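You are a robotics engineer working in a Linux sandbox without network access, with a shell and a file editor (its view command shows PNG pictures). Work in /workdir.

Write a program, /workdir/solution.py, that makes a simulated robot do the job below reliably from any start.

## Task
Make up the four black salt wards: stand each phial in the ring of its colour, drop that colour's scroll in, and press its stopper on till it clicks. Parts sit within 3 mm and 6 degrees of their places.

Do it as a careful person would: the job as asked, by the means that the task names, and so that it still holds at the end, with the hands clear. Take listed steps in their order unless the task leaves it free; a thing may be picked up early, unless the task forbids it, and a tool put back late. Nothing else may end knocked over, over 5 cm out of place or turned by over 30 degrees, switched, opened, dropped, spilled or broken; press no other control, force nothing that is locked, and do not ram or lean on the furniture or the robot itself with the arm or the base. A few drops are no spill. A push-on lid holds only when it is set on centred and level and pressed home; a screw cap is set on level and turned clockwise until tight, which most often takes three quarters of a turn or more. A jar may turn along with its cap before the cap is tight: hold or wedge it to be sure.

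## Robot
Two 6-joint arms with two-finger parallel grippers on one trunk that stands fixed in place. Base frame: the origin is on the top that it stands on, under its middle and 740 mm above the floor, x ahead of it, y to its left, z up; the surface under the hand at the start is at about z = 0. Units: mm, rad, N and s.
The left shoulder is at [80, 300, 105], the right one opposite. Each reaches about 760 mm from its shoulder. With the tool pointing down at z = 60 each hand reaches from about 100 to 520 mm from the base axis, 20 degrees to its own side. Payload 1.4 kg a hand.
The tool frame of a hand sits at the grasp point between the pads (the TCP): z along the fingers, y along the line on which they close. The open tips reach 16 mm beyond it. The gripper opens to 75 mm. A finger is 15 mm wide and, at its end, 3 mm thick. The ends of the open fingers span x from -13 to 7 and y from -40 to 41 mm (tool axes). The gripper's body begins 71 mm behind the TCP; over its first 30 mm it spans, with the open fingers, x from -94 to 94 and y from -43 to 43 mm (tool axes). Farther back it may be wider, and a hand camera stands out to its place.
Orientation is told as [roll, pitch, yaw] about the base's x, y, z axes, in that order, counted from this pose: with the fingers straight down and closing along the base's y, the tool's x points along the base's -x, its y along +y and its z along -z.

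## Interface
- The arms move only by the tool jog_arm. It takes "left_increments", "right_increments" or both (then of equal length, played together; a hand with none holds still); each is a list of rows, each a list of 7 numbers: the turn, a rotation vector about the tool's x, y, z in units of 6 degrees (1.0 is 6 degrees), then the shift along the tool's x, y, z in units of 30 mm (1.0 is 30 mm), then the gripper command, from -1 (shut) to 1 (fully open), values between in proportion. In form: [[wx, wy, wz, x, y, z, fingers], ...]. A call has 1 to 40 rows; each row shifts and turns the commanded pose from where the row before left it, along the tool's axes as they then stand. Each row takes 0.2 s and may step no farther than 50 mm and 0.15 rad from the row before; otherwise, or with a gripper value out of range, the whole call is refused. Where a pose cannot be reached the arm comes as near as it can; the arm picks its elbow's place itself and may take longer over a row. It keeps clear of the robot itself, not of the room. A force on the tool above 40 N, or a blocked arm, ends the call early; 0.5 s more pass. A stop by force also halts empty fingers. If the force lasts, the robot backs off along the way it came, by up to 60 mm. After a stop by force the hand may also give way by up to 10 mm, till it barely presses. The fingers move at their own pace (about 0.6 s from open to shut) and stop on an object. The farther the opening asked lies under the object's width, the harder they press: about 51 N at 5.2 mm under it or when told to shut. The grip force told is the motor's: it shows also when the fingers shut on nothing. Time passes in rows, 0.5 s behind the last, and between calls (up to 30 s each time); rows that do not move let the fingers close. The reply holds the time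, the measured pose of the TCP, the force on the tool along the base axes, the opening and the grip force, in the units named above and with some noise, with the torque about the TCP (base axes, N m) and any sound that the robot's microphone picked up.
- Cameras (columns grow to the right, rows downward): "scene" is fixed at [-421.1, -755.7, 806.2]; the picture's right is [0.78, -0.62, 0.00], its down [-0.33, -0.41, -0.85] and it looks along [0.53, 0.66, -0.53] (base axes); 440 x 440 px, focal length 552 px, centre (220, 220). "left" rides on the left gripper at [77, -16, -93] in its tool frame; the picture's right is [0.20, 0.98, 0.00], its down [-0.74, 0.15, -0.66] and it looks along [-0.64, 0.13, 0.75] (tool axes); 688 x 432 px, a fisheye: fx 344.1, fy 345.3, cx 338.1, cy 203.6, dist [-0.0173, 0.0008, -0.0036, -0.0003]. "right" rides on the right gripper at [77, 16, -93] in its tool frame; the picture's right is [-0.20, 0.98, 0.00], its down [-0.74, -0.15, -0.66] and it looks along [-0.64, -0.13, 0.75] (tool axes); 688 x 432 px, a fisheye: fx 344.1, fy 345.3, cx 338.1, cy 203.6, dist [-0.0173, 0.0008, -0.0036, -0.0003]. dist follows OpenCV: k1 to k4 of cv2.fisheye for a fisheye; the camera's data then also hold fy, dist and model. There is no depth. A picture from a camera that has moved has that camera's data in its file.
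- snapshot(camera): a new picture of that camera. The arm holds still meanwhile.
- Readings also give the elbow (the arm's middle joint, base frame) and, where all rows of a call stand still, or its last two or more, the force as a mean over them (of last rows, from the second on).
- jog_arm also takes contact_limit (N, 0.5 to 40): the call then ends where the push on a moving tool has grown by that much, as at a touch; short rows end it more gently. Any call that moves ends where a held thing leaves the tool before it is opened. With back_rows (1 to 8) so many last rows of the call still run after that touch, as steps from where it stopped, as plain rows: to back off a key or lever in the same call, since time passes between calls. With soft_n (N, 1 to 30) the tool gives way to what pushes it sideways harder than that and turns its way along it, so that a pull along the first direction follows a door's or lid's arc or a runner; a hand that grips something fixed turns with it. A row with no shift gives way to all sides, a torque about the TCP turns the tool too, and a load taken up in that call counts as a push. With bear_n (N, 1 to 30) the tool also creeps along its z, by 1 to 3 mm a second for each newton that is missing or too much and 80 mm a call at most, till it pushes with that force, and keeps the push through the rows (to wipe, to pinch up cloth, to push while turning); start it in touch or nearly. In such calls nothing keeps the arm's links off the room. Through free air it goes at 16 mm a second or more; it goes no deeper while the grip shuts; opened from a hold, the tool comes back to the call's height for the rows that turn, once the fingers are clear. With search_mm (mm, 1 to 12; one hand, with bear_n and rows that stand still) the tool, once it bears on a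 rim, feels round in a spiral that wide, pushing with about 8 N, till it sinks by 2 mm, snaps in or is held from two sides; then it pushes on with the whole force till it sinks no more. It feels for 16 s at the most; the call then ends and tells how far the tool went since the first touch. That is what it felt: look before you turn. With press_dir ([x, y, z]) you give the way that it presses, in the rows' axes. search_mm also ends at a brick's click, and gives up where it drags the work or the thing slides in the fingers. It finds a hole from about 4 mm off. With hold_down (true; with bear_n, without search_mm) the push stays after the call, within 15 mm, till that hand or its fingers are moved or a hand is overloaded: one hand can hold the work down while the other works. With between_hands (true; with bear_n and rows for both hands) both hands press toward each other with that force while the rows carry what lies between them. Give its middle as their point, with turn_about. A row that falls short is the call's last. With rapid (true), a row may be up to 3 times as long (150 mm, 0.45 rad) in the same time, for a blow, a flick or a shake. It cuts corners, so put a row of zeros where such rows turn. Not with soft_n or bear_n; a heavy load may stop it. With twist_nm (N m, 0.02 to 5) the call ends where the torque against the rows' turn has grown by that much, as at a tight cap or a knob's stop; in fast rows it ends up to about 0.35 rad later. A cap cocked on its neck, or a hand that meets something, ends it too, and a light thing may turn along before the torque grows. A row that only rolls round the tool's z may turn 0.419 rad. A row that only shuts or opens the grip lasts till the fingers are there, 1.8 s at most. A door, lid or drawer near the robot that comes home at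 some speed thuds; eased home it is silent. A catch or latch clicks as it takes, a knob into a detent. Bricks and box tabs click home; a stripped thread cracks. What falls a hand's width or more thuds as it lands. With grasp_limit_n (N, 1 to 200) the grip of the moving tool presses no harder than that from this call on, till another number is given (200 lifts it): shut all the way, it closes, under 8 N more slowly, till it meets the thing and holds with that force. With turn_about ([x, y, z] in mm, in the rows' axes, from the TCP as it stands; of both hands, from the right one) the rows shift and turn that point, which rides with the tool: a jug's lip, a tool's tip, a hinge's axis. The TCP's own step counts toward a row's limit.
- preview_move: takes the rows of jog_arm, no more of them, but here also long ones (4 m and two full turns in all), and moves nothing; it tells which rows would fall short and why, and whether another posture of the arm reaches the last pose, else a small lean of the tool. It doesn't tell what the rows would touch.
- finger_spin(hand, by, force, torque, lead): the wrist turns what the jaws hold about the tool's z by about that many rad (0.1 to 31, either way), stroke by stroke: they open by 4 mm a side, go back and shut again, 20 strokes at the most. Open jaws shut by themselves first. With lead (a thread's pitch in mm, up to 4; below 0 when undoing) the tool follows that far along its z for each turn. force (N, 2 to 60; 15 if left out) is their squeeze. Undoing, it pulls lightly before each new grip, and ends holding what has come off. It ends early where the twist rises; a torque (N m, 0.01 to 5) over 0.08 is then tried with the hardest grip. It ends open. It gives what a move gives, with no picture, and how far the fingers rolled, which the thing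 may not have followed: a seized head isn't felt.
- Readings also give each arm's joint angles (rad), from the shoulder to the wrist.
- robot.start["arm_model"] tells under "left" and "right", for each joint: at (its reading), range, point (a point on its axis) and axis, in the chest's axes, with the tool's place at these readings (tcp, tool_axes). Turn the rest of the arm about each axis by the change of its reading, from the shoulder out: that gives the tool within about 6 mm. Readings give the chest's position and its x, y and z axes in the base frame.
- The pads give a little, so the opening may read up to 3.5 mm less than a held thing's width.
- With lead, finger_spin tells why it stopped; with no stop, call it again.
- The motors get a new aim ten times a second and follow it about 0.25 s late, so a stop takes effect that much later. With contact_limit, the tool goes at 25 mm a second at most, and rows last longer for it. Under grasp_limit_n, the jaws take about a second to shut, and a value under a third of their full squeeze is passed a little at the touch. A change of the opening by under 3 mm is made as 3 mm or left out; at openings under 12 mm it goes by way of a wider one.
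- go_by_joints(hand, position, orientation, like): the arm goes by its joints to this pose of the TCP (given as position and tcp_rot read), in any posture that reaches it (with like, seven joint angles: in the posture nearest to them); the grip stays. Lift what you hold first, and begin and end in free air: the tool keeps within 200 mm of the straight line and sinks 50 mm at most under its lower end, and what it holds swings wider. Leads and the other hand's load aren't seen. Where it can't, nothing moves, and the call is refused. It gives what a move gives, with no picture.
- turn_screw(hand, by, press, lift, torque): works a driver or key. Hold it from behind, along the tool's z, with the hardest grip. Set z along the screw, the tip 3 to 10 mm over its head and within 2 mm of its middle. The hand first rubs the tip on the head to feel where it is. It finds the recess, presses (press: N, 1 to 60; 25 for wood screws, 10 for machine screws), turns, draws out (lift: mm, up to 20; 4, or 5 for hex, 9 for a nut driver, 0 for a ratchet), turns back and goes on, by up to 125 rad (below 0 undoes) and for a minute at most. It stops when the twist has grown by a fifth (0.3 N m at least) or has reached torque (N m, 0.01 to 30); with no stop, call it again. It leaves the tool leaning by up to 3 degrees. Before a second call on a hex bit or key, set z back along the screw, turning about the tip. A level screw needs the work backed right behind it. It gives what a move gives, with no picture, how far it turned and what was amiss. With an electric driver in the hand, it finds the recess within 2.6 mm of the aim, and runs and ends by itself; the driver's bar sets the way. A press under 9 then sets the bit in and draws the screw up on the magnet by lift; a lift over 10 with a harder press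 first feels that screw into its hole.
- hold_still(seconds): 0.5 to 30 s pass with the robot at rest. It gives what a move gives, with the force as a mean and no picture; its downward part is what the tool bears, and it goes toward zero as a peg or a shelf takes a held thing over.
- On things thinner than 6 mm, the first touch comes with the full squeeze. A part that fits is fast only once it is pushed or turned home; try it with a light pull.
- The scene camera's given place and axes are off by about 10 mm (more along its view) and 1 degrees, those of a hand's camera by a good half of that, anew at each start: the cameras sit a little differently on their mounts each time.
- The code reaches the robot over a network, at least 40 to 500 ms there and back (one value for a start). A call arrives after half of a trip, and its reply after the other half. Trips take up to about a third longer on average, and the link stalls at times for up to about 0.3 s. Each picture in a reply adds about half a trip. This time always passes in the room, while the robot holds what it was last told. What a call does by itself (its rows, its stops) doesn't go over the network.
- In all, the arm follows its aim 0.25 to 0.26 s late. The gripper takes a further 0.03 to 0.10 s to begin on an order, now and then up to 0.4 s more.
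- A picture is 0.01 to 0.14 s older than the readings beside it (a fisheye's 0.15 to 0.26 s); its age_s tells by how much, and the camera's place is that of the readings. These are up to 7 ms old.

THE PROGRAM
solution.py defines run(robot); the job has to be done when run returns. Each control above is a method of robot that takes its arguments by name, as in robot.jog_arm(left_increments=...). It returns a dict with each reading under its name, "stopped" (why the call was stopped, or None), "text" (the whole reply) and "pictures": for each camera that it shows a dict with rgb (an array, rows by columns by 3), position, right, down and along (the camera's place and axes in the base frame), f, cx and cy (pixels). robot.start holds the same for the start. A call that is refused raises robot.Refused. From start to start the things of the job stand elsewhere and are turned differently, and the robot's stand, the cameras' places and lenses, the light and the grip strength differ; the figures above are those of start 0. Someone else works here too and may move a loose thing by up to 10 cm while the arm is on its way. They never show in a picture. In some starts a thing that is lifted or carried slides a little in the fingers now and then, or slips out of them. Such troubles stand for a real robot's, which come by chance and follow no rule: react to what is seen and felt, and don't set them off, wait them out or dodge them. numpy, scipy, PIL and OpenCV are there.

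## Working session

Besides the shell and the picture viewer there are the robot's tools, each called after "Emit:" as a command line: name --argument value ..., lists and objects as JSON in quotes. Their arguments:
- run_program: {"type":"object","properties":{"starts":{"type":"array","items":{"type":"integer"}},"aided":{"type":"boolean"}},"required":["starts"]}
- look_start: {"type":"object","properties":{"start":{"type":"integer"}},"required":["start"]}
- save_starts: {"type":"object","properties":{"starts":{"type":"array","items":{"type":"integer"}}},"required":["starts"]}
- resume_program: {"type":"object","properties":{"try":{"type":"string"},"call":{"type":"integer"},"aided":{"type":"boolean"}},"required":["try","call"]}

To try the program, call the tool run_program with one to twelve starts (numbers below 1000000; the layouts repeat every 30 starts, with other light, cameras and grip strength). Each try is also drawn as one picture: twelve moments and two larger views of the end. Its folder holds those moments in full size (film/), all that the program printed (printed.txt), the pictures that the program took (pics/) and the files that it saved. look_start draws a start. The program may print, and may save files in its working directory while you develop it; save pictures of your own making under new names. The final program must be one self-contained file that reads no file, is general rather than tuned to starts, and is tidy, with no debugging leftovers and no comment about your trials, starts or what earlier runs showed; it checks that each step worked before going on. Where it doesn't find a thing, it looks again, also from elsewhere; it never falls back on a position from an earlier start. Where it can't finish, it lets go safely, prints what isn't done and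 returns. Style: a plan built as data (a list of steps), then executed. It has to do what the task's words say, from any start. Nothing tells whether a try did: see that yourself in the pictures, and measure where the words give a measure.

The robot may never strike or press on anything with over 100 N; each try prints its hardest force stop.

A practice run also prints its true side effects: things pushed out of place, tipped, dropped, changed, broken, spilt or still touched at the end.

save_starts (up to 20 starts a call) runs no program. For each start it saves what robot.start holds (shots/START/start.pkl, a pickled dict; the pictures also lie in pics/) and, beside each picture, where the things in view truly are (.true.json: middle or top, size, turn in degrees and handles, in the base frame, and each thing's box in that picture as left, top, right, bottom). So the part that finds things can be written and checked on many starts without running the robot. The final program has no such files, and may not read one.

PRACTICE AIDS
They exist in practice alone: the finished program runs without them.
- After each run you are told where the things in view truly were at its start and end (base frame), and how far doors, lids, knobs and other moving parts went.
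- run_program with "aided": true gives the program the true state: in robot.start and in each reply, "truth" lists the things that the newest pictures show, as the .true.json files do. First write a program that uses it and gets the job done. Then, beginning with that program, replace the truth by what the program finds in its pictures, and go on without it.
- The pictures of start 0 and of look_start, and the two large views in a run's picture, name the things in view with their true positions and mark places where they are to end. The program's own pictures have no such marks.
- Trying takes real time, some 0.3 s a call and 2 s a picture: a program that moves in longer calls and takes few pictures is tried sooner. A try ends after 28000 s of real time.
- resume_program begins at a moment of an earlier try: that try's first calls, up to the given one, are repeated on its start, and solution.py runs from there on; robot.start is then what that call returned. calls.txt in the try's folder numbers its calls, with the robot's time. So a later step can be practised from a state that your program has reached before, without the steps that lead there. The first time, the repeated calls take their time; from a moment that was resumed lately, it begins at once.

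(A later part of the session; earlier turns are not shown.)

```bash
cd /workdir && cat src/e_view.py src/f_model.py
```

```text
# ---------------------------------------------------------------- seeing parts in one picture

def fill(canvas, pixels, value):
    cv2.fillPoly(canvas, [np.int32(np.round(pixels * 16))], value, cv2.LINE_8, 4)


def joined(mask, reach):
    """The mask with its narrow gaps closed."""
    disc = cv2.getStructuringElement(cv2.MORPH_ELLIPSE, (2 * round(reach) + 1,) * 2)
    return cv2.morphologyEx(np.uint8(mask), cv2.MORPH_CLOSE, disc) > 0


def sample(image, pixels):
    """The image at these pixels, and zero outside it."""
    column, row = np.moveaxis(np.int32(np.round(pixels)), -1, 0)
    inside = (column >= 0) & (column < image.shape[1]) & (row >= 0) & (row < image.shape[0])
    return image[row * inside, column * inside] * inside


@dataclass
class Sighting:
    """A part's centre and axis in a camera's frame; the weight turns a misfit into standard deviations."""
    view: "View"
    thing: Thing
    state: np.ndarray
    weight: np.ndarray
    quality: float
    misfit: float = 0.0


class View:
    """A hand camera's picture and the arm's state when it was taken."""

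    def __init__(self, picture, arm):
        self.image, self.lens, self.arm = picture["rgb"], Lens(picture), arm
        self.q, self.ways, self.width, self.load = arm.q, arm.ways, arm.width, arm.load
        self.slack, self.masks = np.zeros(6), {}
        self.place()

    def place(self):
        self.pose = self.arm.true_tool(self.q, self.ways, self.slack) @ self.arm.mount

    @property
    def eye(self):
        return self.pose[:3, 3]

    def pixels(self, points):
        return self.lens.project((points - self.eye) @ self.pose[:3, :3])

    def rays(self, pixels):
        return self.lens.rays(pixels) @ self.pose[:3, :3].T

    def mask(self, colour):
        if colour not in self.masks:
            smooth = cv2.GaussianBlur(self.image, (0, 0), 0.7)
            self.masks[colour] = (paint(smooth, colour) > 0) & (smooth.max(-1) > 24)
            if colour in ("yellow", "cream"):
                self.masks[colour] &= cv2.dilate(np.uint8(self.mask("green")), np.ones((7, 7), np.uint8)) == 0
        return self.masks[colour]

    @cached_property
    def lit(self):
        """The pixels that are bright enough to show a colour."""
        return cv2.GaussianBlur(self.image, (0, 0), 0.7).max(-1) > 30

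    def blobs(self, colour):
        """The middles and areas of the patches of this colour."""
        _, _, stats, middles = cv2.connectedComponentsWithStats(np.uint8(joined(self.mask(colour), 4)))
        return [(middle, area) for middle, area in zip(middles[1:], stats[1:, 4]) if area > 60]

    def on_paper(self, pixel, area):
        """Whether the surroundings of a patch are white or grey, not wood."""
        around = np.float32([sample(self.image[..., k], pixel + CIRCLE * (area ** 0.5 + 4)) for k in (0, 2)])
        return np.median((around[0] - around[1]) / (around[0] + 1)) < 0.2

    def uncovered(self, sides, load=None):
        """The pixels that these fingers and the load leave free."""
        canvas = np.zeros(self.image.shape[:2], np.uint8)
        cv2.circle(canvas, np.int32(self.lens.centre), 335, 1, -1)
        for shape in self.arm.shadows(self.lens, self.width, sides, load):
            fill(canvas, shape, 0)
        return cv2.erode(canvas, np.ones((5, 5), np.uint8))

    @cached_property
    def open(self):
        return self.uncovered((1, -1), self.load)

    def clear(self, thing, others, canvas=None):
        """The pixels where nothing covers the thing or could be taken for it."""
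        canvas = self.open.copy() if canvas is None else canvas
        for other in others:
            if other.hides(thing, self.eye):
                fill(canvas, self.pixels(other.silhouette(self.eye)), 0)
            elif other.colour == thing.colour and other.in_line(thing, self.eye):
                shapes = [self.pixels(shape) for shape in other.shapes(self.eye, PATCHES[other.kind][0])]
                cv2.fillPoly(canvas, [np.int32(np.round(shape)) for shape in shapes], 0)
        return canvas

    def render(self, thing, patch, margin=8):
        """The pixels round a patch, and which of them it should colour."""
        shapes = [self.pixels(shape) for shape in thing.shapes(self.eye, patch)]
        corner = np.floor(shapes[0].min(0)) - margin
        width, height = np.int32(np.minimum(shapes[0].max(0) + margin - corner, 400))
        canvas = np.zeros((height, width), np.uint8)
        for shape, value in zip(shapes, (1, 0)):
            fill(canvas, shape - corner, value)
        return corner + np.stack(np.meshgrid(np.arange(width), np.arange(height)), -1), canvas > 0

    def overlap(self, thing, clear):
        """How well the thing's colour matches the picture, what share of it is in view, and how far off it seems."""
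        if unit(thing.centre - self.eye) @ self.pose[:3, 2] < 0.5:
            return 0.0, 0.0, np.zeros(3)
        pixels, drawn = self.render(thing, PATCHES[thing.kind][0])
        open_to_view = sample(clear, pixels) > 0
        seen = np.uint8(sample(self.mask(shade(*thing.key)), pixels))
        if thing.kind == "scroll" and (seen & drawn).any():
            fill(seen, cv2.convexHull(cv2.findNonZero(seen & drawn))[:, 0], 1)
        seen = joined(seen, 700 / np.linalg.norm(thing.centre - self.eye))
        open_to_view &= seen | sample(self.lit, pixels)
        shown, seen = drawn & open_to_view, seen & open_to_view
        share = shown.sum() / max(drawn.sum(), 1)
        if not shown.any() or not seen.any():
            return 0.0, share, np.zeros(3)
        rays = self.rays(np.array([pixels[seen].mean(0), pixels[shown].mean(0)]))
        spots = rays / np.minimum(rays[:, 2:], -0.1) * (thing.centre[2] - self.eye[2])
        return (shown & seen).sum() / (shown | seen).sum(), share, spots[0] - spots[1]

    def contour(self, thing, patch, clear):
        """Points on a patch's visible outline, their pixels and the normals there."""
        around, drawn = self.render(thing, patch)
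        found = []
        for shape, sign in zip(thing.shapes(self.eye, patch), (1, -1)):
            line = np.vstack([shape, shape[:1]])
            lengths = np.linalg.norm(np.diff(self.pixels(line), axis=0), axis=1)
            pieces = subdivide(line, lengths / 2.5)
            ends = self.pixels(pieces)
            points, pixels = pieces[:, 0], ends[:, 0]
            normal = sign * normals(ends, pixels.mean(0))
            keep = sample(drawn, pixels - normal - around[0, 0]) & ~sample(drawn, pixels + 2 * normal - around[0, 0])
            keep &= (sample(clear, pixels + 2 * normal) & sample(clear, pixels - 2 * normal)) > 0
            if sign < 0:
                sideways = across(thing.axis)
                keep &= unit((points - thing.centre) @ sideways.T) @ unit(sideways @ (self.eye - thing.centre)) > 0.3
            found.append(np.column_stack([points, pixels, normal])[keep])
        return np.split(np.vstack(found), [3, 5], 1)

    def measure(self, thing, clear, spans=(6, 3, 2), doubt=(3, 3, 3, 0.05, 0.05)):
        """Fit the thing's outline to the picture's edges; None if they aren't there."""
        fit, moved = thing, np.zeros(5)
        sideways = across(thing.axis)
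        for span in spans:
            rows, gaps, wanted = [], [], 0
            for number, patch in enumerate(PATCHES[thing.kind]):
                points, pixels, normal = self.contour(fit, patch, clear)
                if len(points) < 8:
                    continue
                ends, found = edges(self.image, pixels, normal, "white" if patch.white else shade(*thing.key), span)
                slope = np.column_stack([((self.pixels(points + step) - pixels) * normal).sum(1) for step in np.eye(3) / 10]) * 10
                tilt = ((points - fit.centre) @ fit.axis)[:, None] * (slope @ sideways.T)
                tilt -= (points - fit.centre) @ sideways.T * (slope @ fit.axis)[:, None]
                rows.append(np.column_stack([slope, tilt, np.tile(np.eye(2)[number], (len(points), 1))])[found])
                gaps.append(((ends - pixels) * normal).sum(1)[found])
                wanted += len(points)
            if sum(map(len, gaps)) < max(14, 0.35 * wanted):
                return None
            rows, gaps = np.vstack(rows), np.concatenate(gaps)
            prior, step = np.r_[doubt, 0.25, 0.25] ** -2.0, np.zeros(7)
            for scale in np.geomspace(span, span / 4, 5):
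                weights = 1 / (1 + ((gaps - rows @ step) / scale) ** 2) ** 2 / 0.5 ** 2
                information, pull = rows.T * weights @ rows, rows.T @ (weights * gaps)
                step = np.linalg.solve(information + np.diag(prior), pull - prior * np.r_[moved, 0, 0])
            moved += step[:5]
            last, fit = fit, Thing(thing.kind, thing.colour, fit.centre + step[:3], unit(fit.axis + step[3:5] @ sideways))
        quality = (abs(gaps - rows @ step) < 0.7).sum() / max(wanted, 30)
        if quality < 0.45:
            return None
        covariance = np.linalg.inv(information + np.diag(np.array([40, 40, 40, 0.6, 0.6, 0.25, 0.25]) ** -2))
        step = covariance @ pull
        whiten = np.linalg.inv(np.linalg.cholesky(covariance[:5, :5] + np.diag([0.1, 0.1, 0.1, 0.005, 0.005]) ** 2))
        axes = self.pose[:3, :3]
        state = np.r_[(last.centre + step[:3] - self.eye) @ axes, (last.axis + step[3:5] @ sideways) @ axes]
        return Sighting(self, thing, state, np.hstack([whiten[:, :3] @ axes, whiten[:, 3:] @ sideways @ axes]), quality)

    def find_load(self):
        """The load's pose in the tool frame as this picture shows it, or None if it isn't in the hand."""
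        load, mount = self.load, self.arm.mount
        tool, clear = self.pose @ np.linalg.inv(mount), self.uncovered([np.sign(mount[1, 3])])

        def match(guess):
            return self.overlap(guess.carried(tool), clear)[0] - swing(guess) / 5

        def swing(guess):
            return np.linalg.norm(guess.axis - load.axis)

        def slid(guess, pivot, x, z, angle):
            return guess.carried(frame(turn([0, angle * DEG, 0]), pivot + [x, 0, z]) @ frame(position=-pivot))

        def fitted(guess, shift, tilt):
            sighting = self.measure(guess.carried(tool), clear, (3, 2, 2), (2, 2, 2, 0.05, 0.05))
            if not sighting:
                return 0, guess
            spread = np.array([shift, 0.4, shift, tilt, 0.01, tilt])
            weight = sighting.weight @ np.kron(np.eye(2), mount[:3, :3].T)
            gap = sighting.weight @ (sighting.state - guess.carried(np.linalg.inv(mount)).state)
            step = np.linalg.solve(weight.T @ weight + np.diag(spread ** -2), weight.T @ gap)
            misfit = np.linalg.norm(np.r_[weight @ step - gap, step / spread])
            log("   load", shift, round(sighting.quality, 2), step.round(2), misfit.round(1), "raw", (apply(mount, sighting.state[:3]) - guess.centre).round(1), (mount[:3, :3] @ sighting.state[3:] - guess.axis).round(3), round(match(guess), 2)) if shift < 2 else 0  # DBG
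            fit = Thing(*load.key, guess.centre + step[:3], unit(guess.axis + step[3:]))
            return sighting.quality - misfit / 40 - swing(fit) / 3, fit

        score, unmoved = fitted(load, 1.0, 0.012)
        if score > 0.7:
            return unmoved
        slides = itertools.product(range(-9, 10, 3), range(-15, 16, 3), range(-48, 49, 8))
        rough = max((slid(load, PAD, *slide) for slide in slides), key=match)
        rough = max((slid(rough, PAD, *slide) for slide in itertools.product(range(-2, 3), range(-2, 3), (-4, 0, 4))), key=match)
        if match(rough) < 0.4:
            return None
        pivot = rough.centre + rough.axis * PATCHES[load.kind][0].height
        guesses = [fitted(slid(rough, pivot, 0, 0, angle), 4, 0.1) for angle in range(-18, 19, 3)]
        log("   slid?", round(score, 2), round(match(rough), 2), [round(float(g[0]), 2) for g in guesses])  # DBG
        return max([(0.3, rough), (score + 0.08, unmoved), *guesses], key=lambda guess: guess[0])[1]
# ---------------------------------------------------------------- where an arm truly is

class ArmModel:
    """An arm's readings, and the errors that lie between them and the true pose of its tool."""

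    # Rows: joint offsets, sag per N m, play, and shift and turn of the base and of the tool (mm and degrees).
    UNITS = np.where((np.arange(5)[:, None] > 2) & (np.arange(6) < 3), 1, DEG)
    USUAL = UNITS * [[0, 0.3, 0, 0.3, 0, 0], [0, 0, 0, 0.6, 0.3, 0], [-0.15, 0, 0, 0, 0, 0],
                     [1, 0, 1, 0, -0.9, 0], [0, 0.3, 0, 0, 0, 0]]
    DOUBT = UNITS * [[1, 1, 1.5, 4, 2.5, 2.5], [0.01, 0.15, 0.2, 0.5, 0.5, 0.1], [0.07, 0.04, 0.04, 0.08, 0.08, 0.08],
                     [1.5, 1.5, 2, 0.3, 0.6, 0.1], [0.6, 0.6, 0.6, 0.4, 0.4, 0.4]]
    SLACK = np.array([0.08, 0.05, 0.05, 0.08, 0.1, 0.1]) * DEG

    def __init__(self, hand, start):
        self.hand = hand
        self.chain = Chain(start["arm_model"][hand], np.array(start["chest position"]))
        self.errors = self.USUAL
        self.ready = self.chain.inverse(frame(attitude(0, 0), self.chain.base + [338, 0, 120])[None])[0]
        self.ready_torques, self.ready_tcp = self.chain.gravity(self.ready), self.chain.forward(self.ready)[0][:3, 3]
        self.q, self.ways, self.load = self.chain.home, np.zeros(6), None
        self.note(start)
        self.told_mount = self.mount = np.linalg.inv(self.reading) @ self.camera_reading(start["pictures"][hand])

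    @staticmethod
    def camera_reading(picture):
        axes = np.column_stack([picture["right"], picture["down"], picture["along"]])
        return frame(turn(rotvec(axes)), picture["position"])

    def note(self, reply):
        """Take in the readings of a reply."""
        axes = Rotation.from_euler("xyz", reply[f"{self.hand}_tcp_rot"]).as_matrix() * [-1, 1, -1]
        self.reading = frame(axes, reply[f"{self.hand}_position"])
        self.width = reply[f"{self.hand}_gripper_width"]
        self.force = np.linalg.norm(reply[f"{self.hand}_contact_force"])
        self.reply = reply  # DBG
        q = self.chain.inverse(self.reading[None])[0]
        q = q if np.isfinite(q).all() else np.array(reply[f"{self.hand}_joint angles"])[self.chain.used]
        self.q, self.ways = q, np.clip(self.ways + (q - self.q) / (0.15 * DEG), -1, 1)

    def footing(self, errors):
        """The true pose of the arm's base, given that the tool's position reads about right in the ready pose."""
        offset, sag, _, base, _ = errors
        tilt, tcp = turn(base[3:]), self.chain.forward(self.ready + offset + sag * self.ready_torques)[0][:3, 3]
        return frame(tilt, base[:3] + self.ready_tcp - tilt @ tcp)

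    def true_tool(self, q, ways, slack=0, errors=None, torques=None):
        offset, sag, play, _, tool = errors = self.errors if errors is None else errors
        torques = self.chain.gravity(q) if torques is None else torques
        poses = self.chain.forward(q + offset + sag * torques + play * ways + slack)[0]
        return self.footing(errors) @ poses @ frame(turn(tool[3:]), tool[:3])

    def joints_for(self, poses, ways=0, slack=0):
        """The joint readings at which the tool truly has these poses; NaN beyond the reach."""
        offset, sag, play, _, tool = self.errors
        flange = np.linalg.inv(frame(turn(tool[3:]), tool[:3]))
        q = self.chain.inverse(np.linalg.inv(self.footing(self.errors)) @ poses @ flange)
        q = q - offset - play * ways - slack
        return q - sag * self.chain.gravity(q - sag * self.chain.gravity(q))

    def shadows(self, lens, width, sides, load):
        """The outlines of the fingers, their rail and their load in this hand's pictures."""
        bodies = [(FINGER_BULK + [0, width / 2, 0]) * [1, side, 1] for side in sides]
        bodies += [np.array(list(itertools.product((-94, 0), (-45, 45), (-63, -75))))]
        bodies += [load.silhouette(self.mount[:3, 3])] if load else []
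        camera = np.linalg.inv(self.mount)
        return [cv2.convexHull(np.float32(lens.project(apply(camera, body))))[:, 0] for body in bodies]

    def find_fingers(self, views):
        """Correct the camera's mount, so that the open fingers fall where these pictures show them."""
        image, lens = np.mean([np.float32(view.image) for view in views], 0), views[0].lens
        image *= 170 / np.median(image.max(-1))
        pieces = subdivide(FINGER_OUTLINE, [24, 6, 2, 14, 14]) + [0, views[0].width / 2, 0]
        pieces = np.stack([pieces, pieces * [1, -1, 1]])

        def mount(change):
            return frame(turn(change[3:]) @ self.told_mount[:3, :3], self.told_mount[:3, 3] + change[:3])

        def seen(change, points=pieces[:, :, 0].reshape(-1, 3)):
            return lens.project(apply(np.linalg.inv(mount(change)), points))

        normal = np.vstack([normals(ends, ends[:, 0].mean(0)) for ends in seen(np.zeros(6), pieces)])
        shifts = np.array(list(itertools.product(np.arange(-20, 21, 2.0), repeat=3)))
        trials = seen(np.zeros(6), pieces[:, :, 0].reshape(-1, 3) - shifts[:, None])
        level = np.log(cv2.GaussianBlur(image.max(-1), (0, 0), 2) + 6)
        contrast = np.clip(sample(level, trials + 4 * normal) - sample(level, trials - 4 * normal), -0.5, 0.7)
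        change = np.r_[shifts[contrast.mean(1).argmax()], 0, 0, 0]
        doubt = np.array([6, 6, 6, 0.4 * DEG, 0.4 * DEG, 0.4 * DEG])
        for span in (7, 3, 2):
            ends, found = edges(image, seen(change), normal, "dark", span)
            change = least_squares(lambda c: np.r_[((seen(c) - ends) * normal).sum(1)[found] / 0.5, c / doubt],
                                   change, loss="soft_l1", x_scale=doubt).x
        self.mount = mount(change)
        return (abs(((seen(change) - ends) * normal).sum(1))[found] < 0.6).sum() > 0.6 * len(found)


def adjust(arms, sightings, rounds=2, tolerance=4.0):
    """Fit the arms' errors, each picture's slack and the parts' poses to all sightings at once."""
    views = list(dict.fromkeys(s.view for s in sightings))
    things = list(dict.fromkeys(s.thing for s in sightings))
    in_view = np.array([views.index(s.view) for s in sightings])
    of_thing = np.array([things.index(s.thing) for s in sightings])
    of_arm = np.array([arms.index(view.arm) for view in views])
    states, weights = np.array([s.state for s in sightings]), np.array([s.weight for s in sightings])
    q, ways = np.array([view.q for view in views]), np.array([view.ways for view in views])
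    torques = np.array([view.arm.chain.gravity(view.q) for view in views])

    def cameras(errors, slack):
        poses = np.empty((len(views), 4, 4))
        for number, arm in enumerate(arms):
            own = of_arm == number
            poses[own] = arm.true_tool(q[own], ways[own], slack[own], errors[number].reshape(5, 6), torques[own]) @ arm.mount
        return poses

    def misfits(errors, slack, parts):
        poses, part = cameras(errors, slack)[in_view], parts[of_thing]
        local = np.stack([part[:, :3] - poses[:, :3, 3], unit(part[:, 3:])], 1) @ poses[:, :3, :3]
        return np.einsum("nij,nj->ni", weights, local.reshape(-1, 6) - states)

    blocks = [np.array([arm.errors.ravel() for arm in arms]), np.array([view.slack for view in views]),
              np.array([thing.state for thing in things])]
    starts = np.cumsum([0] + [block.size for block in blocks])
    expected = np.r_[np.tile(ArmModel.USUAL.ravel(), len(arms)), np.zeros(blocks[1].size),
                     np.ravel([thing.expected for thing in things])]
    prior = np.r_[np.tile(ArmModel.DOUBT.ravel(), len(arms)), np.tile(ArmModel.SLACK, len(views)),
                  np.ravel([thing.spread for thing in things])] ** -2
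    columns = np.hstack([start + owner[:, None] * block.shape[1] + np.arange(block.shape[1])
                         for start, owner, block in zip(starts, (of_arm[in_view], in_view, of_thing), blocks)])
    for _ in range(rounds):
        misfit = misfits(*blocks)
        slopes = np.stack([misfits(*blocks[:k], block + 1e-5 * nudge, *blocks[k + 1:]) - misfit
                           for k, block in enumerate(blocks) for nudge in np.eye(block.shape[1])], -1) * 1e5
        trust = 1 / np.sqrt(1 + (misfit ** 2).sum(1, keepdims=True) / tolerance ** 2)
        jacobian = sparse.csr_matrix(((slopes * trust[..., None]).ravel(), np.repeat(columns, 5, 0).ravel(),
                                      np.arange(misfit.size + 1) * columns.shape[1]), (misfit.size, starts[3]))
        pull = jacobian.T @ (misfit * trust).ravel() + prior * (np.concatenate(blocks, None) - expected)
        step = np.linalg.solve((jacobian.T @ jacobian).toarray() + np.diag(prior), pull)
        blocks = [block - step[start:start + block.size].reshape(block.shape) for start, block in zip(starts, blocks)]
    for arm, errors in zip(arms, blocks[0]):
        arm.errors = errors.reshape(5, 6)
    for view, slack, pose in zip(views, blocks[1], cameras(*blocks[:2])):
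        view.slack, view.pose = slack, pose
    for thing, state in zip(things, blocks[2]):
        thing.state = state
    for sighting, misfit in zip(sightings, misfits(*blocks)):
        sighting.misfit = np.linalg.norm(misfit)
```

```bash
cd /workdir && cat src/g_world.py src/h_space.py
```

```text
# ---------------------------------------------------------------- what lies on the table

def postures(kind, tilt):
    """The axes of a part that lies with this tilt."""
    turns = np.arange(0, np.pi if kind == "scroll" else 2 * np.pi, 20 * DEG)
    return np.cos(tilt * DEG) * UP + np.sin(tilt * DEG) * bearing(turns if tilt < 180 else turns[:1])


def on_ray(view, pixel, kind, colour, floor, axis=UP):
    """A part resting on this floor whose colour shows at this pixel; None if that is off the table."""
    ray, patch = view.rays(pixel), PATCHES[kind][0].height * axis
    reach = (floor + rest_height(kind, axis) + patch[2] - view.eye[2]) / min(ray[2], -1e-3)
    return Thing.resting(kind, colour, view.eye + reach * ray - patch, floor, axis) if 0 < reach < 520 else None


def support(thing, witnesses):
    """How well a thing's colour matches some pictures, and the thing moved to where they show it."""
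    for _ in range(3):
        verdicts = [view.overlap(thing, clear) for view, clear in witnesses]
        shifts = [shift for match, share, shift in verdicts if share > 0.6 and match > 0.05]
        shift = np.median(shifts, 0) if shifts else np.zeros(3)
        if np.linalg.norm(shift) < 0.7:
            break
        thing = thing.carried(frame(position=shift))
    return sum(match * share for match, share, _ in verdicts) / (sum(share for _, share, _ in verdicts) + 0.1), thing


def sharpness(thing, witnesses):
    """How much of a thing's outline these pictures show as edges."""
    shares = np.array([view.overlap(thing, clear)[1] for view, clear in witnesses])
    sightings = [view.measure(thing, clear, (4, 2.5, 2), (2, 2, 2, 0.08, 0.08)) for view, clear in witnesses]
    return shares @ [sighting.quality if sighting else 0 for sighting in sightings] / (shares.sum() + 0.1)


def distinct(guesses, count):
    """The best guesses, each (score, thing, ...), that differ in their place."""
    kept = []
    for guess in sorted(guesses, key=lambda guess: -guess[0]):
        if all(np.linalg.norm(guess[1].centre - other[1].centre) > 8 for other in kept):
            kept.append(guess)
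    return kept[:count]


class World:
    """The parts' poses, kept up to date from every picture."""

    def __init__(self, arms):
        self.arms = arms
        self.things, self.boxes, self.leaflet = {}, {}, None
        self.views, self.sightings, self.last_seen = [], [], {}

    @property
    def left_limit(self):
        """How far to the left the room is known to be free."""
        board = self.boxes.get("phial board")
        return max(self.arms[0].chain.base[1] + 110, board.pose[1, 3] + board.size[1] / 2 + 100 if board else 0)

    def others(self, thing):
        return [other for other in self.things.values() if other.key != thing.key] + list(self.boxes.values())

    def forget(self, key):
        if key in self.things:
            self.last_seen[key] = self.things.pop(key).centre

    def floor_at(self, place, margin=0):
        """The height of what lies under a place, with the boxes grown by the margin."""
        return max([0] + [box.size[2] for box in self.boxes.values() if box.footprint(place) < margin])

    def floor_for(self, kind, place, margin=0):
        """The height at which a part stands there; phials stand in sockets."""
        floor = self.floor_at(place, margin)
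        if kind == "phial" and floor == HOLDER[2]:
            return HOLDER_SEAT
        return BOARD_SEAT if kind == "phial" and floor == BOARD_TOP else floor

    def fit_holder(self):
        """Enter the holder, from the rings on its top; tells whether they are all known."""
        rings = np.array([thing.centre for thing in self.things.values() if thing.kind == "ring"])
        if len(rings) == len(COLOURS):
            x, y, _ = np.linalg.svd(rings - rings.mean(0))[2][0]
            self.boxes["holder"] = Box(frame(turn(np.arctan2(y, x) * UP), rings.mean(0) * [1, 1, 0.5]), HOLDER)
        return "holder" in self.boxes

    def carry_along(self, riders):
        """Enter parts that have moved as one body, once two of them have been found again."""
        pairs = [(old.centre, self.things[old.key].centre) for old in riders if old.key in self.things]
        if len(pairs) > 1:
            (first, first_now), (last, last_now) = pairs[0], pairs[-1]
            if abs(np.linalg.norm(last - first) - np.linalg.norm(last_now - first_now)) < 4:
                rotation = turn(angle_about(UP, last - first, last_now - first_now) * UP)
                motion = frame(rotation, (first_now - rotation @ first) * [1, 1, 0])
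                for old in riders:
                    self.things.setdefault(old.key, Thing(*old.key, apply(motion, old.centre)))

    def rough_sightings(self, view):
        """Upright parts that one picture shows by their shape alone, before the arms are calibrated."""
        clear = view.open
        for colour in COLOURS:
            for pixel, area in view.blobs(colour):
                guesses = []
                for kind in BODIES:
                    floor = np.mean(FLOORS[kind])
                    thing = on_ray(view, pixel, kind, colour, floor)
                    if thing is None or view.overlap(thing, clear)[1] < 0.9 or (kind != "ring" and view.on_paper(pixel, area)):
                        continue
                    scale = np.sqrt(view.render(thing, PATCHES[kind][0])[1].sum() / area)
                    if 0.85 < scale < 1.25:
                        thing.state = np.r_[view.eye + (thing.centre - view.eye) * scale, UP]
                        thing.state[:3] += view.overlap(thing, clear)[2]
                        guesses.append((view.overlap(thing, clear)[0], thing))
                score, thing = max(guesses, key=lambda guess: guess[0], default=(0, None))
                sighting = view.measure(thing, clear, (4, 3, 2), (8, 8, 8, 0.06, 0.06)) if score > 0.7 else None
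                if sighting:
                    yield sighting

    def calibrate(self):
        """A first fit of the arms' errors, from parts that several pictures agree on."""
        for view in self.views:
            view.place()
        rough, agreed = [s for view in self.views for s in self.rough_sightings(view)], []
        for kind, colour in itertools.product(BODIES, COLOURS):
            same = [s for s in rough if (s.thing.kind, s.thing.colour) == (kind, colour)]
            groups = [[t for t in same if np.linalg.norm(t.thing.centre - s.thing.centre) < 45] for s in same]
            group = max(groups, key=len, default=[])
            if len(group) > 1:
                thing = Thing.resting(kind, colour, np.median([s.thing.centre for s in group], 0), np.mean(FLOORS[kind]))
                thing.spread[2] += np.ptp(FLOORS[kind])
                agreed += [replace(s, thing=thing) for s in group]
        for tolerance in (60, 20, 8, 4) if agreed else ():
            adjust(self.arms, agreed, 2, tolerance)
        for view in self.views:
            view.place()
        return agreed  # DBG

    def seeds(self, kind, colour, views):
        """Each patch of the part's colour that nothing else accounts for: an upright guess, the view and the pixel."""
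        known = [thing for thing in self.things.values() if thing.colour == colour]
        for view in views:
            taken = [np.float32(view.pixels(thing.silhouette(view.eye))) for thing in known]
            for (pixel, area), floor in itertools.product(view.blobs(shade(kind, colour)), FLOORS[kind]):
                thing = on_ray(view, pixel, kind, colour, floor)
                if thing is None or any(cv2.pointPolygonTest(shape, pixel, False) > 0 for shape in taken):
                    continue
                if kind != "ring" and all(floor != self.floor_for(kind, thing.centre, margin) for margin in (-20, 20)):
                    continue
                printed = self.leaflet and self.leaflet.distance(np.linspace(view.eye, thing.centre, 40)).min() < -12
                if not printed and 0.1 < area / max(view.render(thing, PATCHES[kind][0])[1].sum(), 1) < 1.7:
                    yield thing, view, pixel

    def find(self, kind, colour, views, tilted):
        """The pose of a part that fits these pictures best, and how well it fits."""
        guesses, tried = [], []
        for seed, origin, pixel in self.seeds(kind, colour, views):
            if all(np.linalg.norm(seed.centre - place) > 6 for place in tried):
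                tried.append(seed.centre)
                facing = [view for view in views if sample(view.open, view.pixels(seed.centre))]
                facing.sort(key=lambda view: np.linalg.norm(view.eye - seed.centre))
                witnesses = [(view, view.clear(seed, self.others(seed))) for view in facing[:6]]
                guesses.append((*support(seed, witnesses), witnesses, origin, pixel))
        finalists = upright = distinct(guesses, 4)
        for tilt in TILTS[kind] if tilted else ():
            guesses = []
            for (_, seed, witnesses, origin, pixel), axis in itertools.product(upright, postures(kind, tilt)):
                thing = Thing.resting(kind, colour, seed.centre, seed.floor, axis)
                if kind == "phial":
                    thing = on_ray(origin, pixel, kind, colour, self.floor_at(seed.centre), axis) or thing
                guesses.append((*support(thing, witnesses), witnesses))
            finalists = finalists + distinct(guesses, 2)
        verdicts = [((match + sharpness(thing, witnesses)) / 2, thing) for match, thing, witnesses, *_ in finalists if match > 0.3]
        return max(verdicts, key=lambda verdict: verdict[0], default=(0, None))

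    def search(self, views, wanted, least=0.45):
        """Enter those of the wanted parts that these pictures show, the plainest first."""
        for tilted, enough in ((False, 0.78), (True, least)):
            for colour in COLOURS:
                while missing := [kind for kind in BODIES if (kind, colour) in wanted - self.things.keys()]:
                    guesses = [self.find(kind, colour, views, tilted) for kind in missing]
                    score, thing = max(guesses, key=lambda guess: guess[0])
                    if score < enough:
                        break
                    self.things[thing.key] = thing
                    self.sightings += [sighting for view in views if (sighting := self.sight(view, thing))] if self.sightings else []
                    thing.score = score  # DBG
                    log("   found", thing, round(score, 2), thing.state.round(2))  # DBG
        if self.sightings:
            adjust(self.arms, self.sightings)

    def sight(self, view, thing):
        """The thing as this picture shows it, if it is about where it should be."""
        if np.linalg.norm(thing.centre - view.eye) > 450 or unit(thing.centre - view.eye) @ view.pose[:3, 2] < 0.5:
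            return None
        clear = view.clear(thing, self.others(thing))
        if view.overlap(thing, clear)[1] < 0.15:
            mouth_near = thing.kind == "phial" and np.linalg.norm(thing.centre + 50 * thing.axis - view.eye) < 220
            sighting = view.measure(thing, clear, (4, 2, 2), (2, 2, 0.3, 0.01, 0.01)) if mouth_near else None
            return sighting if sighting and sighting.quality > 0.5 else None
        match, moved = support(thing, [(view, clear)])
        for guess in (thing, moved) if match > 0.2 else ():
            sighting = view.measure(guess, clear, (4, 2.5, 2))
            if sighting:
                return replace(sighting, thing=thing)
        return None

    def refit(self):
        """Measure every part anew in every picture so far."""
        sightings = [self.sight(view, thing) for view in self.views for thing in self.things.values()]
        self.sightings = [sighting for sighting in sightings if sighting]
        adjust(self.arms, self.sightings, 3)

    def observe(self, view):
        """Take in a new picture; returns the keys of the parts that it confirms."""
        self.views.append(view)
        fresh = [sighting for thing in self.things.values() if (sighting := self.sight(view, thing))]
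        self.sightings += fresh
        adjust(self.arms, self.sightings)
        log("   view", len(self.views) - 1, " ".join(f"{s.thing.colour[0]}{s.thing.kind[:2]}:{s.misfit:.0f}" for s in fresh), (view.slack / DEG).round(2))  # DBG
        self.sightings = [sighting for sighting in self.sightings if sighting.view is not view or sighting.misfit < 8]
        return {sighting.thing.key for sighting in fresh if sighting.misfit < 8}

    def shows(self, view, thing):
        """Whether a picture shows the thing's colour where it should be; None if it doesn't show that place."""
        match, share, shift = view.overlap(thing, view.clear(thing, self.others(thing)))
        log("   shows", thing, round(match, 2), round(share, 2), shift.round(1))  # DBG
        return None if share < 0.25 else match > 0.3
# ---------------------------------------------------------------- free space

@dataclass
class Box:
    pose: np.ndarray
    size: np.ndarray
    colour = None

    def distance(self, points):
        beyond = abs((points - self.pose[:3, 3]) @ self.pose[:3, :3]) - self.size / 2
        return np.linalg.norm(np.maximum(beyond, 0), axis=-1) + np.minimum(beyond.max(-1), 0)

    def footprint(self, points):
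        """The level distance from the box, below zero over it."""
        return Box(self.pose, self.size + 1e4 * UP).distance(points)

    def hides(self, thing, eye):
        beside = self.footprint(thing.centre) > 0 and thing.floor < self.size[2] - 5
        return beside and self.distance(np.linspace(eye, thing.centre * [1, 1, 0], 60)).min() < 5

    def silhouette(self, _):
        corners = np.array([[1, 1, 1], [1, -1, 1], [-1, -1, 1], [-1, 1, 1], [1, 1, 1]]) * self.size / 2
        return subdivide(apply(self.pose, corners), [30] * 4)[:, 0]


@dataclass
class Rod:
    centre: np.ndarray
    axis: np.ndarray
    radius: float
    length: float

    @classmethod
    def round(cls, thing):
        radii, heights = np.transpose(BODIES[thing.kind])
        return cls(thing.centre + thing.axis * (heights.min() + heights.max()) / 2, thing.axis, radii.max(), np.ptp(heights))

    def distance(self, points):
        offset = points - self.centre
        along = offset @ self.axis
        out = np.sqrt(np.maximum((offset ** 2).sum(-1) - along ** 2, 0)) - self.radius
        over = abs(along) - self.length / 2
        return np.hypot(np.maximum(out, 0), np.maximum(over, 0)) + np.minimum(np.maximum(out, over), 0)

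    def balls(self):
        reach = max(self.length / 2 - 0.6 * self.radius, 0)
        heights = np.linspace(-reach, reach, int(2 * reach / self.radius) + 2)
        return np.array([[*(self.centre + height * self.axis), self.radius] for height in heights])


TRUNK = Rod(400 * UP, UP, 55, 800)


def hand_balls(width):
    """Balls (x, y, z, radius) that fill the gripper and its camera, in the tool frame."""
    balls = []
    for z, radius in ((14.6, 1.5), (10.5, 2), (5.5, 2.4), (-0.5, 2.9), (-8, 3.6), (-17, 5), (-29, 7.5), (-44, 11)):
        near, far = 6.3 - radius, -5.4 - 0.9 * (15.6 - z) + 1.3 * radius
        for x in np.linspace(near, far, int((near - far) / max(2 * radius, 6)) + 2):
            balls += [[x, side * (width / 2 + radius), z, radius] for side in (1, -1)]
    reach = max(30, width / 2 + 12)
    balls += [[x, y, -57, 17] for x in (-80, -56, -32, -8) for y in (-reach, 0, reach)]
    balls += [[-44, 0, -95, 36], [-44, 0, -135, 40], [10, 0, -130, 14], [38, 0, -122, 14], [80, 12, -98, 21], [80, -12, -98, 21]]
    return np.array(balls)


def arm_balls(arm, q, width, load=None):
    """The middles and radii of balls that fill an arm and its load, for an array of joint angles."""
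    balls = hand_balls(width) if load is None else np.vstack([hand_balls(width), Rod.round(load).balls()])
    joints = arm.chain.forward(q)[1]
    links = [joints[:, k] + share * (joints[:, k + 1] - joints[:, k]) for k in (1, 2) for share in (0.25, 0.5, 0.75, 1)]
    links = np.stack(links + [joints[:, 4], joints[:, 5]], 1)
    return np.hstack([apply(arm.true_tool(q, 0), balls[:, :3]), links]), np.r_[balls[:, 3], np.full(links.shape[1], 50)]


def mosaic(views, height):
    """A grid on a level plane, and its colours as the logarithms of red over green and of green over blue."""
    grid = np.stack(np.meshgrid(np.arange(60, 720, 3.0), np.arange(-750, 690, 3.0), [height], indexing="ij"), -1)[:, :, 0]
    layers = []
    for view in views:
        pixels = np.float32(view.pixels(grid))
        level = np.log(cv2.remap(view.image, pixels, None, cv2.INTER_LINEAR) + np.float32(6))
        unseen = (sample(view.open, pixels) == 0) | (np.linalg.norm(grid - view.eye, axis=-1) > 560)
        layers.append(np.where(unseen[..., None], np.nan, level[..., :2] - level[..., 1:]))
    layers = np.sort(layers, 0)
    middle = np.maximum(np.isfinite(layers).sum(0, keepdims=True) - 1, 0) // 2
    return grid, *np.moveaxis(np.take_along_axis(layers, middle, 0)[0], -1, 0)


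def best_fit(layer, grid, template, yaws):
    """Where a template, a function of the offset from its middle, fits a map best, and how well."""
    steps = np.arange(-75, 76) * (grid[1, 0, 0] - grid[0, 0, 0])
    offsets = np.stack(np.meshgrid(steps, steps, [0], indexing="ij"), -1)[:, :, 0]
    fits = []
    for yaw in yaws:
        kernel = np.float32(template(offsets @ turn(yaw * UP)))
        match = cv2.filter2D(np.float32(layer), -1, kernel / kernel[kernel > 0].sum(), borderType=cv2.BORDER_CONSTANT)
        fits.append((match.max(), frame(turn(yaw * UP), grid.reshape(-1, 3)[match.argmax()])))
    return max(fits, key=lambda fit: fit[0])


def border(distance):
    return np.clip(-distance / 2, -1, 1) * (abs(distance) < 10)


def find_boards(views):
    """The pale boards on the brown table, as far as the pictures show them."""
    grid, redness, yellowness = mosaic(views, BOARD_TOP)
    pale = np.nan_to_num(np.clip((np.nanmedian(redness[yellowness > 0.25]) - redness) / 0.12, 0, 1)) * (yellowness > 0.17)
    found = {}
    for name, size in BOARDS.items():
        score, pose = best_fit(pale, grid, lambda p: border(Box(np.eye(4), size).footprint(p)), np.arange(0, 180, 1.5) * DEG)
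        if score > 0.3:
            found[name] = Box(shifted(pose, -UP * size[2] / 2), size)
            pale *= found[name].distance(grid) > 6
    return found


def find_leaflet(views, boxes):
    """The leaflet's sloping front, by the line where the table gives way to paper."""
    grid, redness, yellowness = mosaic(views, 0)
    paper = np.nan_to_num(np.clip((0.22 - yellowness) / 0.06, -1, 1))
    for box in boxes:
        paper *= box.distance(grid) > 15

    def front(p):
        return (border(-p[..., 0]) + 0.15 * (abs(p[..., 0] - 45) < 45)) * (abs(p[..., 1]) < LEAFLET[1] / 2)

    score, pose = best_fit(paper, grid, front, np.arange(-30, 30) * DEG)
    middle = frame(turn([0, LEAFLET_LEAN, 0])) @ frame(position=LEAFLET * [0.5, 0, 0.5])
    return Box(pose @ middle, LEAFLET) if score > 0.3 else None
```

```bash
cd /workdir && cat src/i_arm.py src/j_plan.py
```

```text
# ---------------------------------------------------------------- moving an arm

class Setback(Exception):
    """Something did not go as planned."""


class Arm(ArmModel):
    """Moves an arm to true poses, in spite of its joints' softness and friction."""

    STIFFNESS = np.array([80, 80, 80, 10, 10, 10])
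    FRICTION = np.array([0.22, 0.4, 0.33, 0.2, 0.25, 0.25]) * DEG
    STILL = 0.05 * DEG
    TOUCH = 8.0

    def __init__(self, robot, hand):
        super().__init__(hand, robot.start)
        self.robot, self.command, self.opening = robot, self.reading, self.width
        self.lead, self.slack = np.zeros((2, 6))
        self.sounds = ""

    @property
    def tool(self):
        return self.true_tool(self.q, self.ways, self.slack)

    @property
    def overhang(self):
        """About how far the load hangs below the fingertips."""
        return 2 * np.linalg.norm(self.load.centre) + 10 if self.load else 0

    def send(self, poses, **options):
        """Command these poses of the tool, in rows that aren't too long."""
        rows = []
        for start, end in itertools.pairwise([self.command, *poses]):
            for pose in between(start, end, 35, 0.13):
                step, start = np.linalg.inv(start) @ pose, pose
                rows.append((pose, [*rotvec(step[:3, :3]) / (6 * DEG), *step[:3, 3] / 30, min(self.opening / 37.5 - 1, 1)]))
        for batch in itertools.batched(rows, 40):
            reply = self.robot.jog_arm(**{f"{self.hand}_increments": np.array([row for _, row in batch]).tolist()}, **options)
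            self.note(reply)
            self.command, self.sounds = batch[-1][0], self.sounds + str(reply.get("heard", ""))
            if "reach" in reply["text"] or "heard" in reply["text"] or reply["stopped"]: log("   TEXT", [l[:170] for l in reply["text"].splitlines() if not l.startswith(("left_", "right_", "chest", "head ", "t:")) and "joints allow" not in l])  # DBG
            if reply["stopped"] or ("out of reach" in reply["text"] and self.force < self.TOUCH):
                self.command, self.lead = self.reading, np.zeros(6)
                raise Setback(f"the {self.hand} arm stopped short: {reply['stopped'] or 'out of reach'}")

    def follow(self, path, touching=False):
        """Move through these joint readings, leading each joint by what its friction holds back."""
        commands, anchor = [], self.q
        for q in [*path, path[-1]]:
            moved = abs(q - anchor) > self.STILL
            self.lead, anchor = np.where(moved, np.sign(q - anchor), self.lead), np.where(moved, q, anchor)
            commands.append(q + self.lead * self.FRICTION)
        self.send(self.chain.forward(np.array(commands))[0])
        if not touching:
            if self.force > self.TOUCH and np.linalg.norm((self.reading - self.command)[:3, 3]) > 14:
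                raise Setback(f"something is in the {self.hand} arm's way")
            # Count the remaining error towards the command, so that the next move makes up for it.
            self.command = self.chain.forward(commands[-1] + 0.6 * (self.q - path[-1]))[0]

    def line(self, start, end, pace=10):
        """Joint readings along the straight way between two true poses, so many mm a row."""
        path = self.joints_for(between(start, end, pace, 0.06), self.ways, self.slack)
        if self.chain.slack(path).min() < 0:
            raise Setback(f"a move is beyond the {self.hand} arm's reach")
        return path

    def move(self, pose, pace=10, touching=False):
        """Move the tool straight to a true pose."""
        path = self.line(self.tool, pose, pace)
        ways = np.where(abs(path - self.q) > self.STILL, np.sign(path - self.q), self.ways)
        self.follow(path - self.errors[2] * (ways - self.ways), touching)

    def miss(self, pose):
        """How far the lower end of the load, or else the tool, is from where this pose has it."""
        point = self.load.centre - self.load.axis * rest_height(self.load.kind, UP) if self.load else np.zeros(3)
        return apply(self.tool, point) - apply(pose, point)

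    def settle(self, pose, tolerance):
        """Come down to a true pose with a run-up in every joint, again and again until it is met."""
        for _ in range(7):
            if np.linalg.norm(self.miss(pose) * [1, 1, 0.25]) < tolerance:
                break
            end, above = self.joints_for(np.array([pose, shifted(pose, 7 * UP)]), self.ways, self.slack)
            if self.chain.slack(np.array([end, above])).min() < 0:
                raise Setback(f"a move is beyond the {self.hand} arm's reach")
            run_up = above - end
            run_up[[0, 4, 5]] = -0.7 * DEG
            end -= self.errors[2] * (-np.sign(run_up) - self.ways)
            self.follow(end + np.array([1, 1, 0.75, 0.5, 0.25, 0])[:, None] * run_up)
            log("      miss", (self.miss(pose) @ turn(self.chain.azimuth(pose[:3, 3]) * UP)).round(1))  # DBG

    def bear(self, q, force):
        """Press the load straight down with this force, from these joint readings."""
        tool, points, axes = self.chain.forward(q + self.errors[0])
        torques = np.cross(axes, apply(tool, self.load.centre) - points) @ UP * -force / 1000
        start = self.chain.inverse(self.command[None])[0]
        path = np.linspace(start, q + self.lead * self.FRICTION + torques / self.STIFFNESS, 7)[1:]
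        if self.chain.slack(path).min() < 0:
            raise Setback(f"the {self.hand} arm cannot press here")
        self.send(self.chain.forward(np.vstack([path, path[-1:]]))[0])

    def grip(self, opening, force=200):
        self.opening = opening
        self.send([self.command], grasp_limit_n=force)

    def snapshot(self):
        return View(self.robot.snapshot(camera=self.hand)["pictures"][self.hand], self)

    def polar(self, azimuth, radius, height, lean, spin=0):
        """The joint angles for a tool pose given round this arm's waist, in mm and degrees."""
        place = self.chain.base + radius * bearing(azimuth * DEG) + height * UP
        return self.chain.inverse(frame(attitude((azimuth + spin) * DEG, lean * DEG), place)[None])[0]

    def joint_line(self, corners):
        """Rows of joint angles along straight lines between these."""
        path = []
        for start, end in itertools.pairwise(corners):
            tools = self.chain.forward(np.linspace(start, end, 9))[0]
            length = np.linalg.norm(np.diff(tools[:, :3, 3], axis=0), axis=1).max() * 8
            angle = np.linalg.norm(rotvec(tools[1:, :3, :3] @ np.swapaxes(tools[:-1, :3, :3], 1, 2)), axis=1).max() * 8
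            path += list(np.linspace(start, end, int(max(length / 28, angle / 0.1, abs(end - start).max() / 0.1)) + 2)[1:])
# ---------------------------------------------------------------- choosing grasps and ways

@dataclass
class Grip:
    """How a kind of part is held: where along its axis, how far along the fingers, how hard, and from how far."""
    height: float
    depth: float
    force: float
    rise: float


GRIPS = {"phial": Grip(25, 7, 30, 50), "scroll": Grip(14, 7, 12, 35), "stopper": Grip(0.5, 10, 200, 35)}
LEANS, HEADINGS = np.arange(-180, 180, 5) * DEG, np.arange(0, 360, 12) * DEG
DETOURS = [(25, 0), (60, 0), (100, 0), (25, 40), (60, 50), (100, 70), (70, 120), (130, 130), (0, 80)]
HOP_COST = 5.0


def diameter(kind):
    return 2 * max(radius for radius, _ in BODIES[kind])


def open_width(kind):
    return diameter(kind) + 18


def backed(poses, by):
    return poses @ frame(position=-by * UP)


def grasp_poses(thing, axes):
    """Tool poses with these axes that hold the thing, with the fingertips off its floor."""
    grip = GRIPS[thing.kind]
    poses = frame(axes, thing.centre + grip.height * thing.axis - grip.depth * axes[..., 2])
    tips = np.array(list(itertools.product(FINGER_OUTLINE[1:3, 0], np.array([-0.5, 0.5]) * open_width(thing.kind), [16])))
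    poses[..., 2, 3] += np.maximum(thing.floor + 2.5 - apply(poses, tips)[..., 2].min(-1), 0)
    return poses


def holding_poses(load, target, axes):
    """Tool poses, as near to these axes as may be, that bring the load to the target."""
    axes = align(axes @ load.axis, target.axis) @ axes
    return frame(axes, target.centre - axes @ load.centre)


@dataclass
class Hop:
    """One pick and place: the arm, its grasp, where the part is to go and whether that is its goal."""
    arm: Arm
    thing: Thing
    grasp: np.ndarray
    target: Thing
    final: bool
    cost: float


class Planner:
    def __init__(self, world):
        self.world = world

    def clearances(self, arm, q, width, ignored=(), load=None, alone=False):
        """For each row of joint angles, the least room round the arm; the fingertips may come nearer to floors."""
        world = self.world
        middles, radii = arm_balls(arm, q, width, load)
        floors = np.min([middles[..., 2], *(box.distance(middles) for box in world.boxes.values())], 0)
        room = [np.where(radii < 4, 4 * floors - 3 * radii, floors)]
        room += [Rod.round(thing).distance(middles) for thing in world.things.values()
                 if thing.kind != "ring" and thing.key not in ignored]
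        room += [world.leaflet.distance(middles) + 3] if world.leaflet else []
        room += [world.left_limit - middles[..., 1] + 15, TRUNK.distance(middles)]
        if not alone:
            other = world.arms[1 - world.arms.index(arm)]
            centres, sizes = arm_balls(other, other.q[None], other.width)
            bulk = cKDTree(np.vstack([centres[0, sizes > 15], other.tool[None, :3, 3]]))
            room += [bulk.query(middles, distance_upper_bound=150)[0] - 60]
        return (np.min(room, 0) - radii).min(-1)

    def rate(self, arm, poses, thing):
        """The cost of taking or leaving the thing with each of these tool poses; infinite where that won't do."""
        rise, flat = GRIPS[thing.kind].rise, poses.reshape(-1, 4, 4)
        costs = np.full(len(flat), np.inf)
        ignored = [key for key, other in self.world.things.items() if other.colour == thing.colour
                   and (key == thing.key or np.linalg.norm((other.centre - thing.centre)[:2]) < 10)]
        rows = np.flatnonzero((flat[:, 2, 2] < -0.15) & (abs(flat[:, 2, 1]) < 0.4))
        q = np.array([arm.joints_for(p) for p in (flat[rows], backed(flat[rows], rise), shifted(flat[rows], 0.8 * rise * UP))])
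        slack = arm.chain.slack(q).min(0)
        rows, q, slack = rows[slack > 3 * DEG], q[:, slack > 3 * DEG], slack[slack > 3 * DEG]
        if len(rows):
            room = np.min([self.clearances(arm, part, open_width(thing.kind), ignored, alone=True) for part in q[:2]], 0)
            lean = np.arctan2(-flat[rows, 2, 0], -flat[rows, 2, 2])
            cost = ((lean - 20 * DEG) / (18 * DEG)) ** 2 + (np.maximum(14 - room, 0) / 6) ** 2
            cost += (np.maximum(12 * DEG - slack, 0) / (7 * DEG)) ** 2 + (flat[rows, 2, 1] / 0.2) ** 2
            cost += (((q[0] - arm.ready)[:, 4:] / [50 * DEG, 110 * DEG]) ** 2).sum(1)
            costs[rows] = np.where(room > 0, cost, np.inf)
        return costs.reshape(poses.shape[:-2])

    def station(self, thing):
        """For each arm and lean to the thing's axis, the cost of its best grasp; also those grasps."""
        poses = grasp_poses(thing, attitude(HEADINGS[None], LEANS[:, None], thing.axis))
        costs = np.array([self.rate(arm, poses, thing) for arm in self.world.arms])
        return costs.min(2), poses[np.arange(len(LEANS)), costs.argmin(2)]

    def free_spots(self, thing, count):
        """Well spread, roomy places between the boards' middles, or on a board, to set a part down."""
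        world = self.world
        ys = [box.pose[1, 3] for box in world.boxes.values()]
        spots = np.array(list(itertools.product(np.arange(200, 480, 15.0), np.arange(min(ys) - 60, max(ys) - 60, 15.0), [0])))
        room = [np.linalg.norm((spots - other.centre)[:, :2], axis=1) - 15 for other in world.things.values() if other.key != thing.key]
        room += [1.5 * abs(box.footprint(spots)) if name == "stopper board" else box.footprint(spots) for name, box in world.boxes.items()]
        room = np.min(room + ([world.leaflet.distance(spots) - 40] if world.leaflet else []), 0)
        chosen = []
        while len(chosen) < count and room.max() > 28:
            chosen.append(spots[room.argmax()])
            room[np.linalg.norm(spots - chosen[-1], axis=1) < 90] = 0
        return [spot + world.floor_at(spot) * UP for spot in chosen]

    def first_hop(self, thing, goal):
        """The first of the hops that bring a part to its goal most easily, by way of free spots if need be."""
        departure, grasps = self.station(thing)
        onward = [(self.station(goal)[0], goal, None)]
        if (departure + onward[0][0]).min() > HOP_COST + 1:
            axes = [UP] if thing.axis[2] > 0.3 else [UP, *bearing(np.arange(0, 360, 60) * DEG)]
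            stops = [Thing.resting(*thing.key, spot, spot[2], axis) for spot in self.free_spots(thing, 5) for axis in axes]
            stations = [self.station(stop) for stop in stops]
            tips = range(-3, 4) if thing.kind == "stopper" else [0]
            for _ in range(2):
                best = np.min([costs for costs, *_ in onward], 0)
                onward = onward[:1] + [(np.roll(costs, tip, 1) + 0.15 * tip ** 2 + (costs + best).min() + HOP_COST, stop, np.roll(poses, tip, 1))
                                       for stop, (costs, poses) in zip(stops, stations) for tip in tips]
        totals = departure + np.array([costs for costs, *_ in onward])
        choice, hand, lean = np.unravel_index(totals.argmin(), totals.shape)
        _, target, poses = onward[choice]
        grasp = grasps[hand, lean]
        if choice:
            target = Thing.resting(*thing.key, target.centre, target.floor, poses[hand, lean, :3, :3] @ grasp[:3, :3].T @ thing.axis)
        log("   hop", thing, HANDS[hand], "lean", round(LEANS[lean] / DEG), "cost", totals.min().round(1), "direct", (departure + onward[0][0]).min().round(1), "to", target.state.round(1))  # DBG
        return Hop(self.world.arms[hand], thing, grasp, target, choice == 0, totals.min())

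    def placings(self, arm, target):
        """The cost of the best tool pose that brings the arm's load to the target, and that pose."""
        pose = holding_poses(arm.load, target, arm.tool[:3, :3])
        axes = turn(np.arange(0, 360, 6)[:, None] * DEG * target.axis) @ pose[:3, :3]
        poses = frame(axes, target.centre - axes @ arm.load.centre)
        costs = self.rate(arm, poses, target)
        return costs.min(), poses[costs.argmin()]

    def placing(self, arm, target, *optional):
        cost, pose = self.placings(arm, target)
        if np.isfinite(cost):
            return pose
        if optional:
            return None
        raise Setback(f"there is no room to put the {target}")

    def refuge(self, arm):
        """The easiest way to leave the arm's load on a free spot."""
        axes = [UP, *bearing(np.arange(0, 360, 45) * DEG)]
        stops = [Thing.resting(*arm.load.key, spot, spot[2], axis) for spot in self.free_spots(arm.load, 8) for axis in axes]
        return min(stops, key=lambda stop: self.placings(arm, stop)[0] + 30 * (not stop.upright))

    def roomy(self, arm, pose, room=15):
        """Whether the arm reaches this pose with room to spare, once the other arm is out of the way."""
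        q = arm.joints_for(pose[None])
        return arm.chain.slack(q)[0] > 3 * DEG and self.clearances(arm, q, arm.opening, load=arm.load, alone=True)[0] > room

    def vantages(self, place):
        """Arms and tool poses from which a camera has a good view of a place, the handiest first."""
        found = []
        for arm, spin in itertools.product(self.world.arms, (0, 45, -45)):
            heading, radius = arm.chain.azimuth(place) + spin * DEG, np.linalg.norm((place - arm.chain.base)[:2])
            for back, height, lean in ((50, 150, 10), (90, 170, 15), (70, 220, 15), (150, 200, 25), (220, 240, 25)):
                pose = frame(attitude(heading, lean * DEG), place * [1, 1, 0] - back * bearing(heading) + (height + arm.overhang) * UP)
                if self.roomy(arm, pose):
                    found.append((np.linalg.norm((pose - arm.tool)[:3, 3]) + radius + back + abs(spin), arm, pose))
                    break
        return [(arm, pose) for _, arm, pose in sorted(found, key=lambda vantage: vantage[0])]

    def route(self, arm, goal):
        """Rows of joint angles that lead to the goal with the most room, by way of raised poses."""
        def detours(q):
            pose = arm.chain.forward(q)[0]
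            inward = -bearing(arm.chain.azimuth(pose[:3, 3]))
            vias = arm.chain.inverse(np.array([shifted(pose, up * UP + pull * inward) for up, pull in DETOURS]))
            return [q, *vias[arm.chain.slack(vias) > 2 * DEG]]

        width = max(arm.width, arm.opening)
        wanted = min(22, *self.clearances(arm, np.array([arm.q, goal]), width, load=arm.load) + 6)
        options = [np.array([arm.q, first, second, goal]) for first in detours(arm.q) for second in detours(goal)]
        options.sort(key=lambda corners: np.linalg.norm(np.diff(arm.chain.forward(corners)[0][:, :3, 3], axis=0), axis=1).sum())
        best = -np.inf, None
        for corners in options:
            path = arm.joint_line(corners)
            fine = np.vstack([path, (path[1:] + path[:-1]) / 2])
            near_ends = np.exp(-np.linalg.norm(arm.chain.forward(fine)[0][:, None, :3, 3] - arm.chain.forward(corners[::3])[0][:, :3, 3], axis=2).min(1) / 25)
            room = (self.clearances(arm, fine, width, load=arm.load) + 12 * near_ends).min()
            if arm.load and arm.load.kind == "phial":
                room = min(room, 25 + (20 - np.arccos(arm.true_tool(path, 0)[:, 2, :3] @ arm.load.axis).max() / DEG))
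            best = max(best, (room, path), key=lambda option: option[0])
            if room > wanted:
                break
        log("   route room", round(best[0], 1), "rows", len(best[1]))  # DBG
        if best[0] < 2:
            raise Setback(f"the {arm.hand} arm finds no free way")
        return best[1]
```

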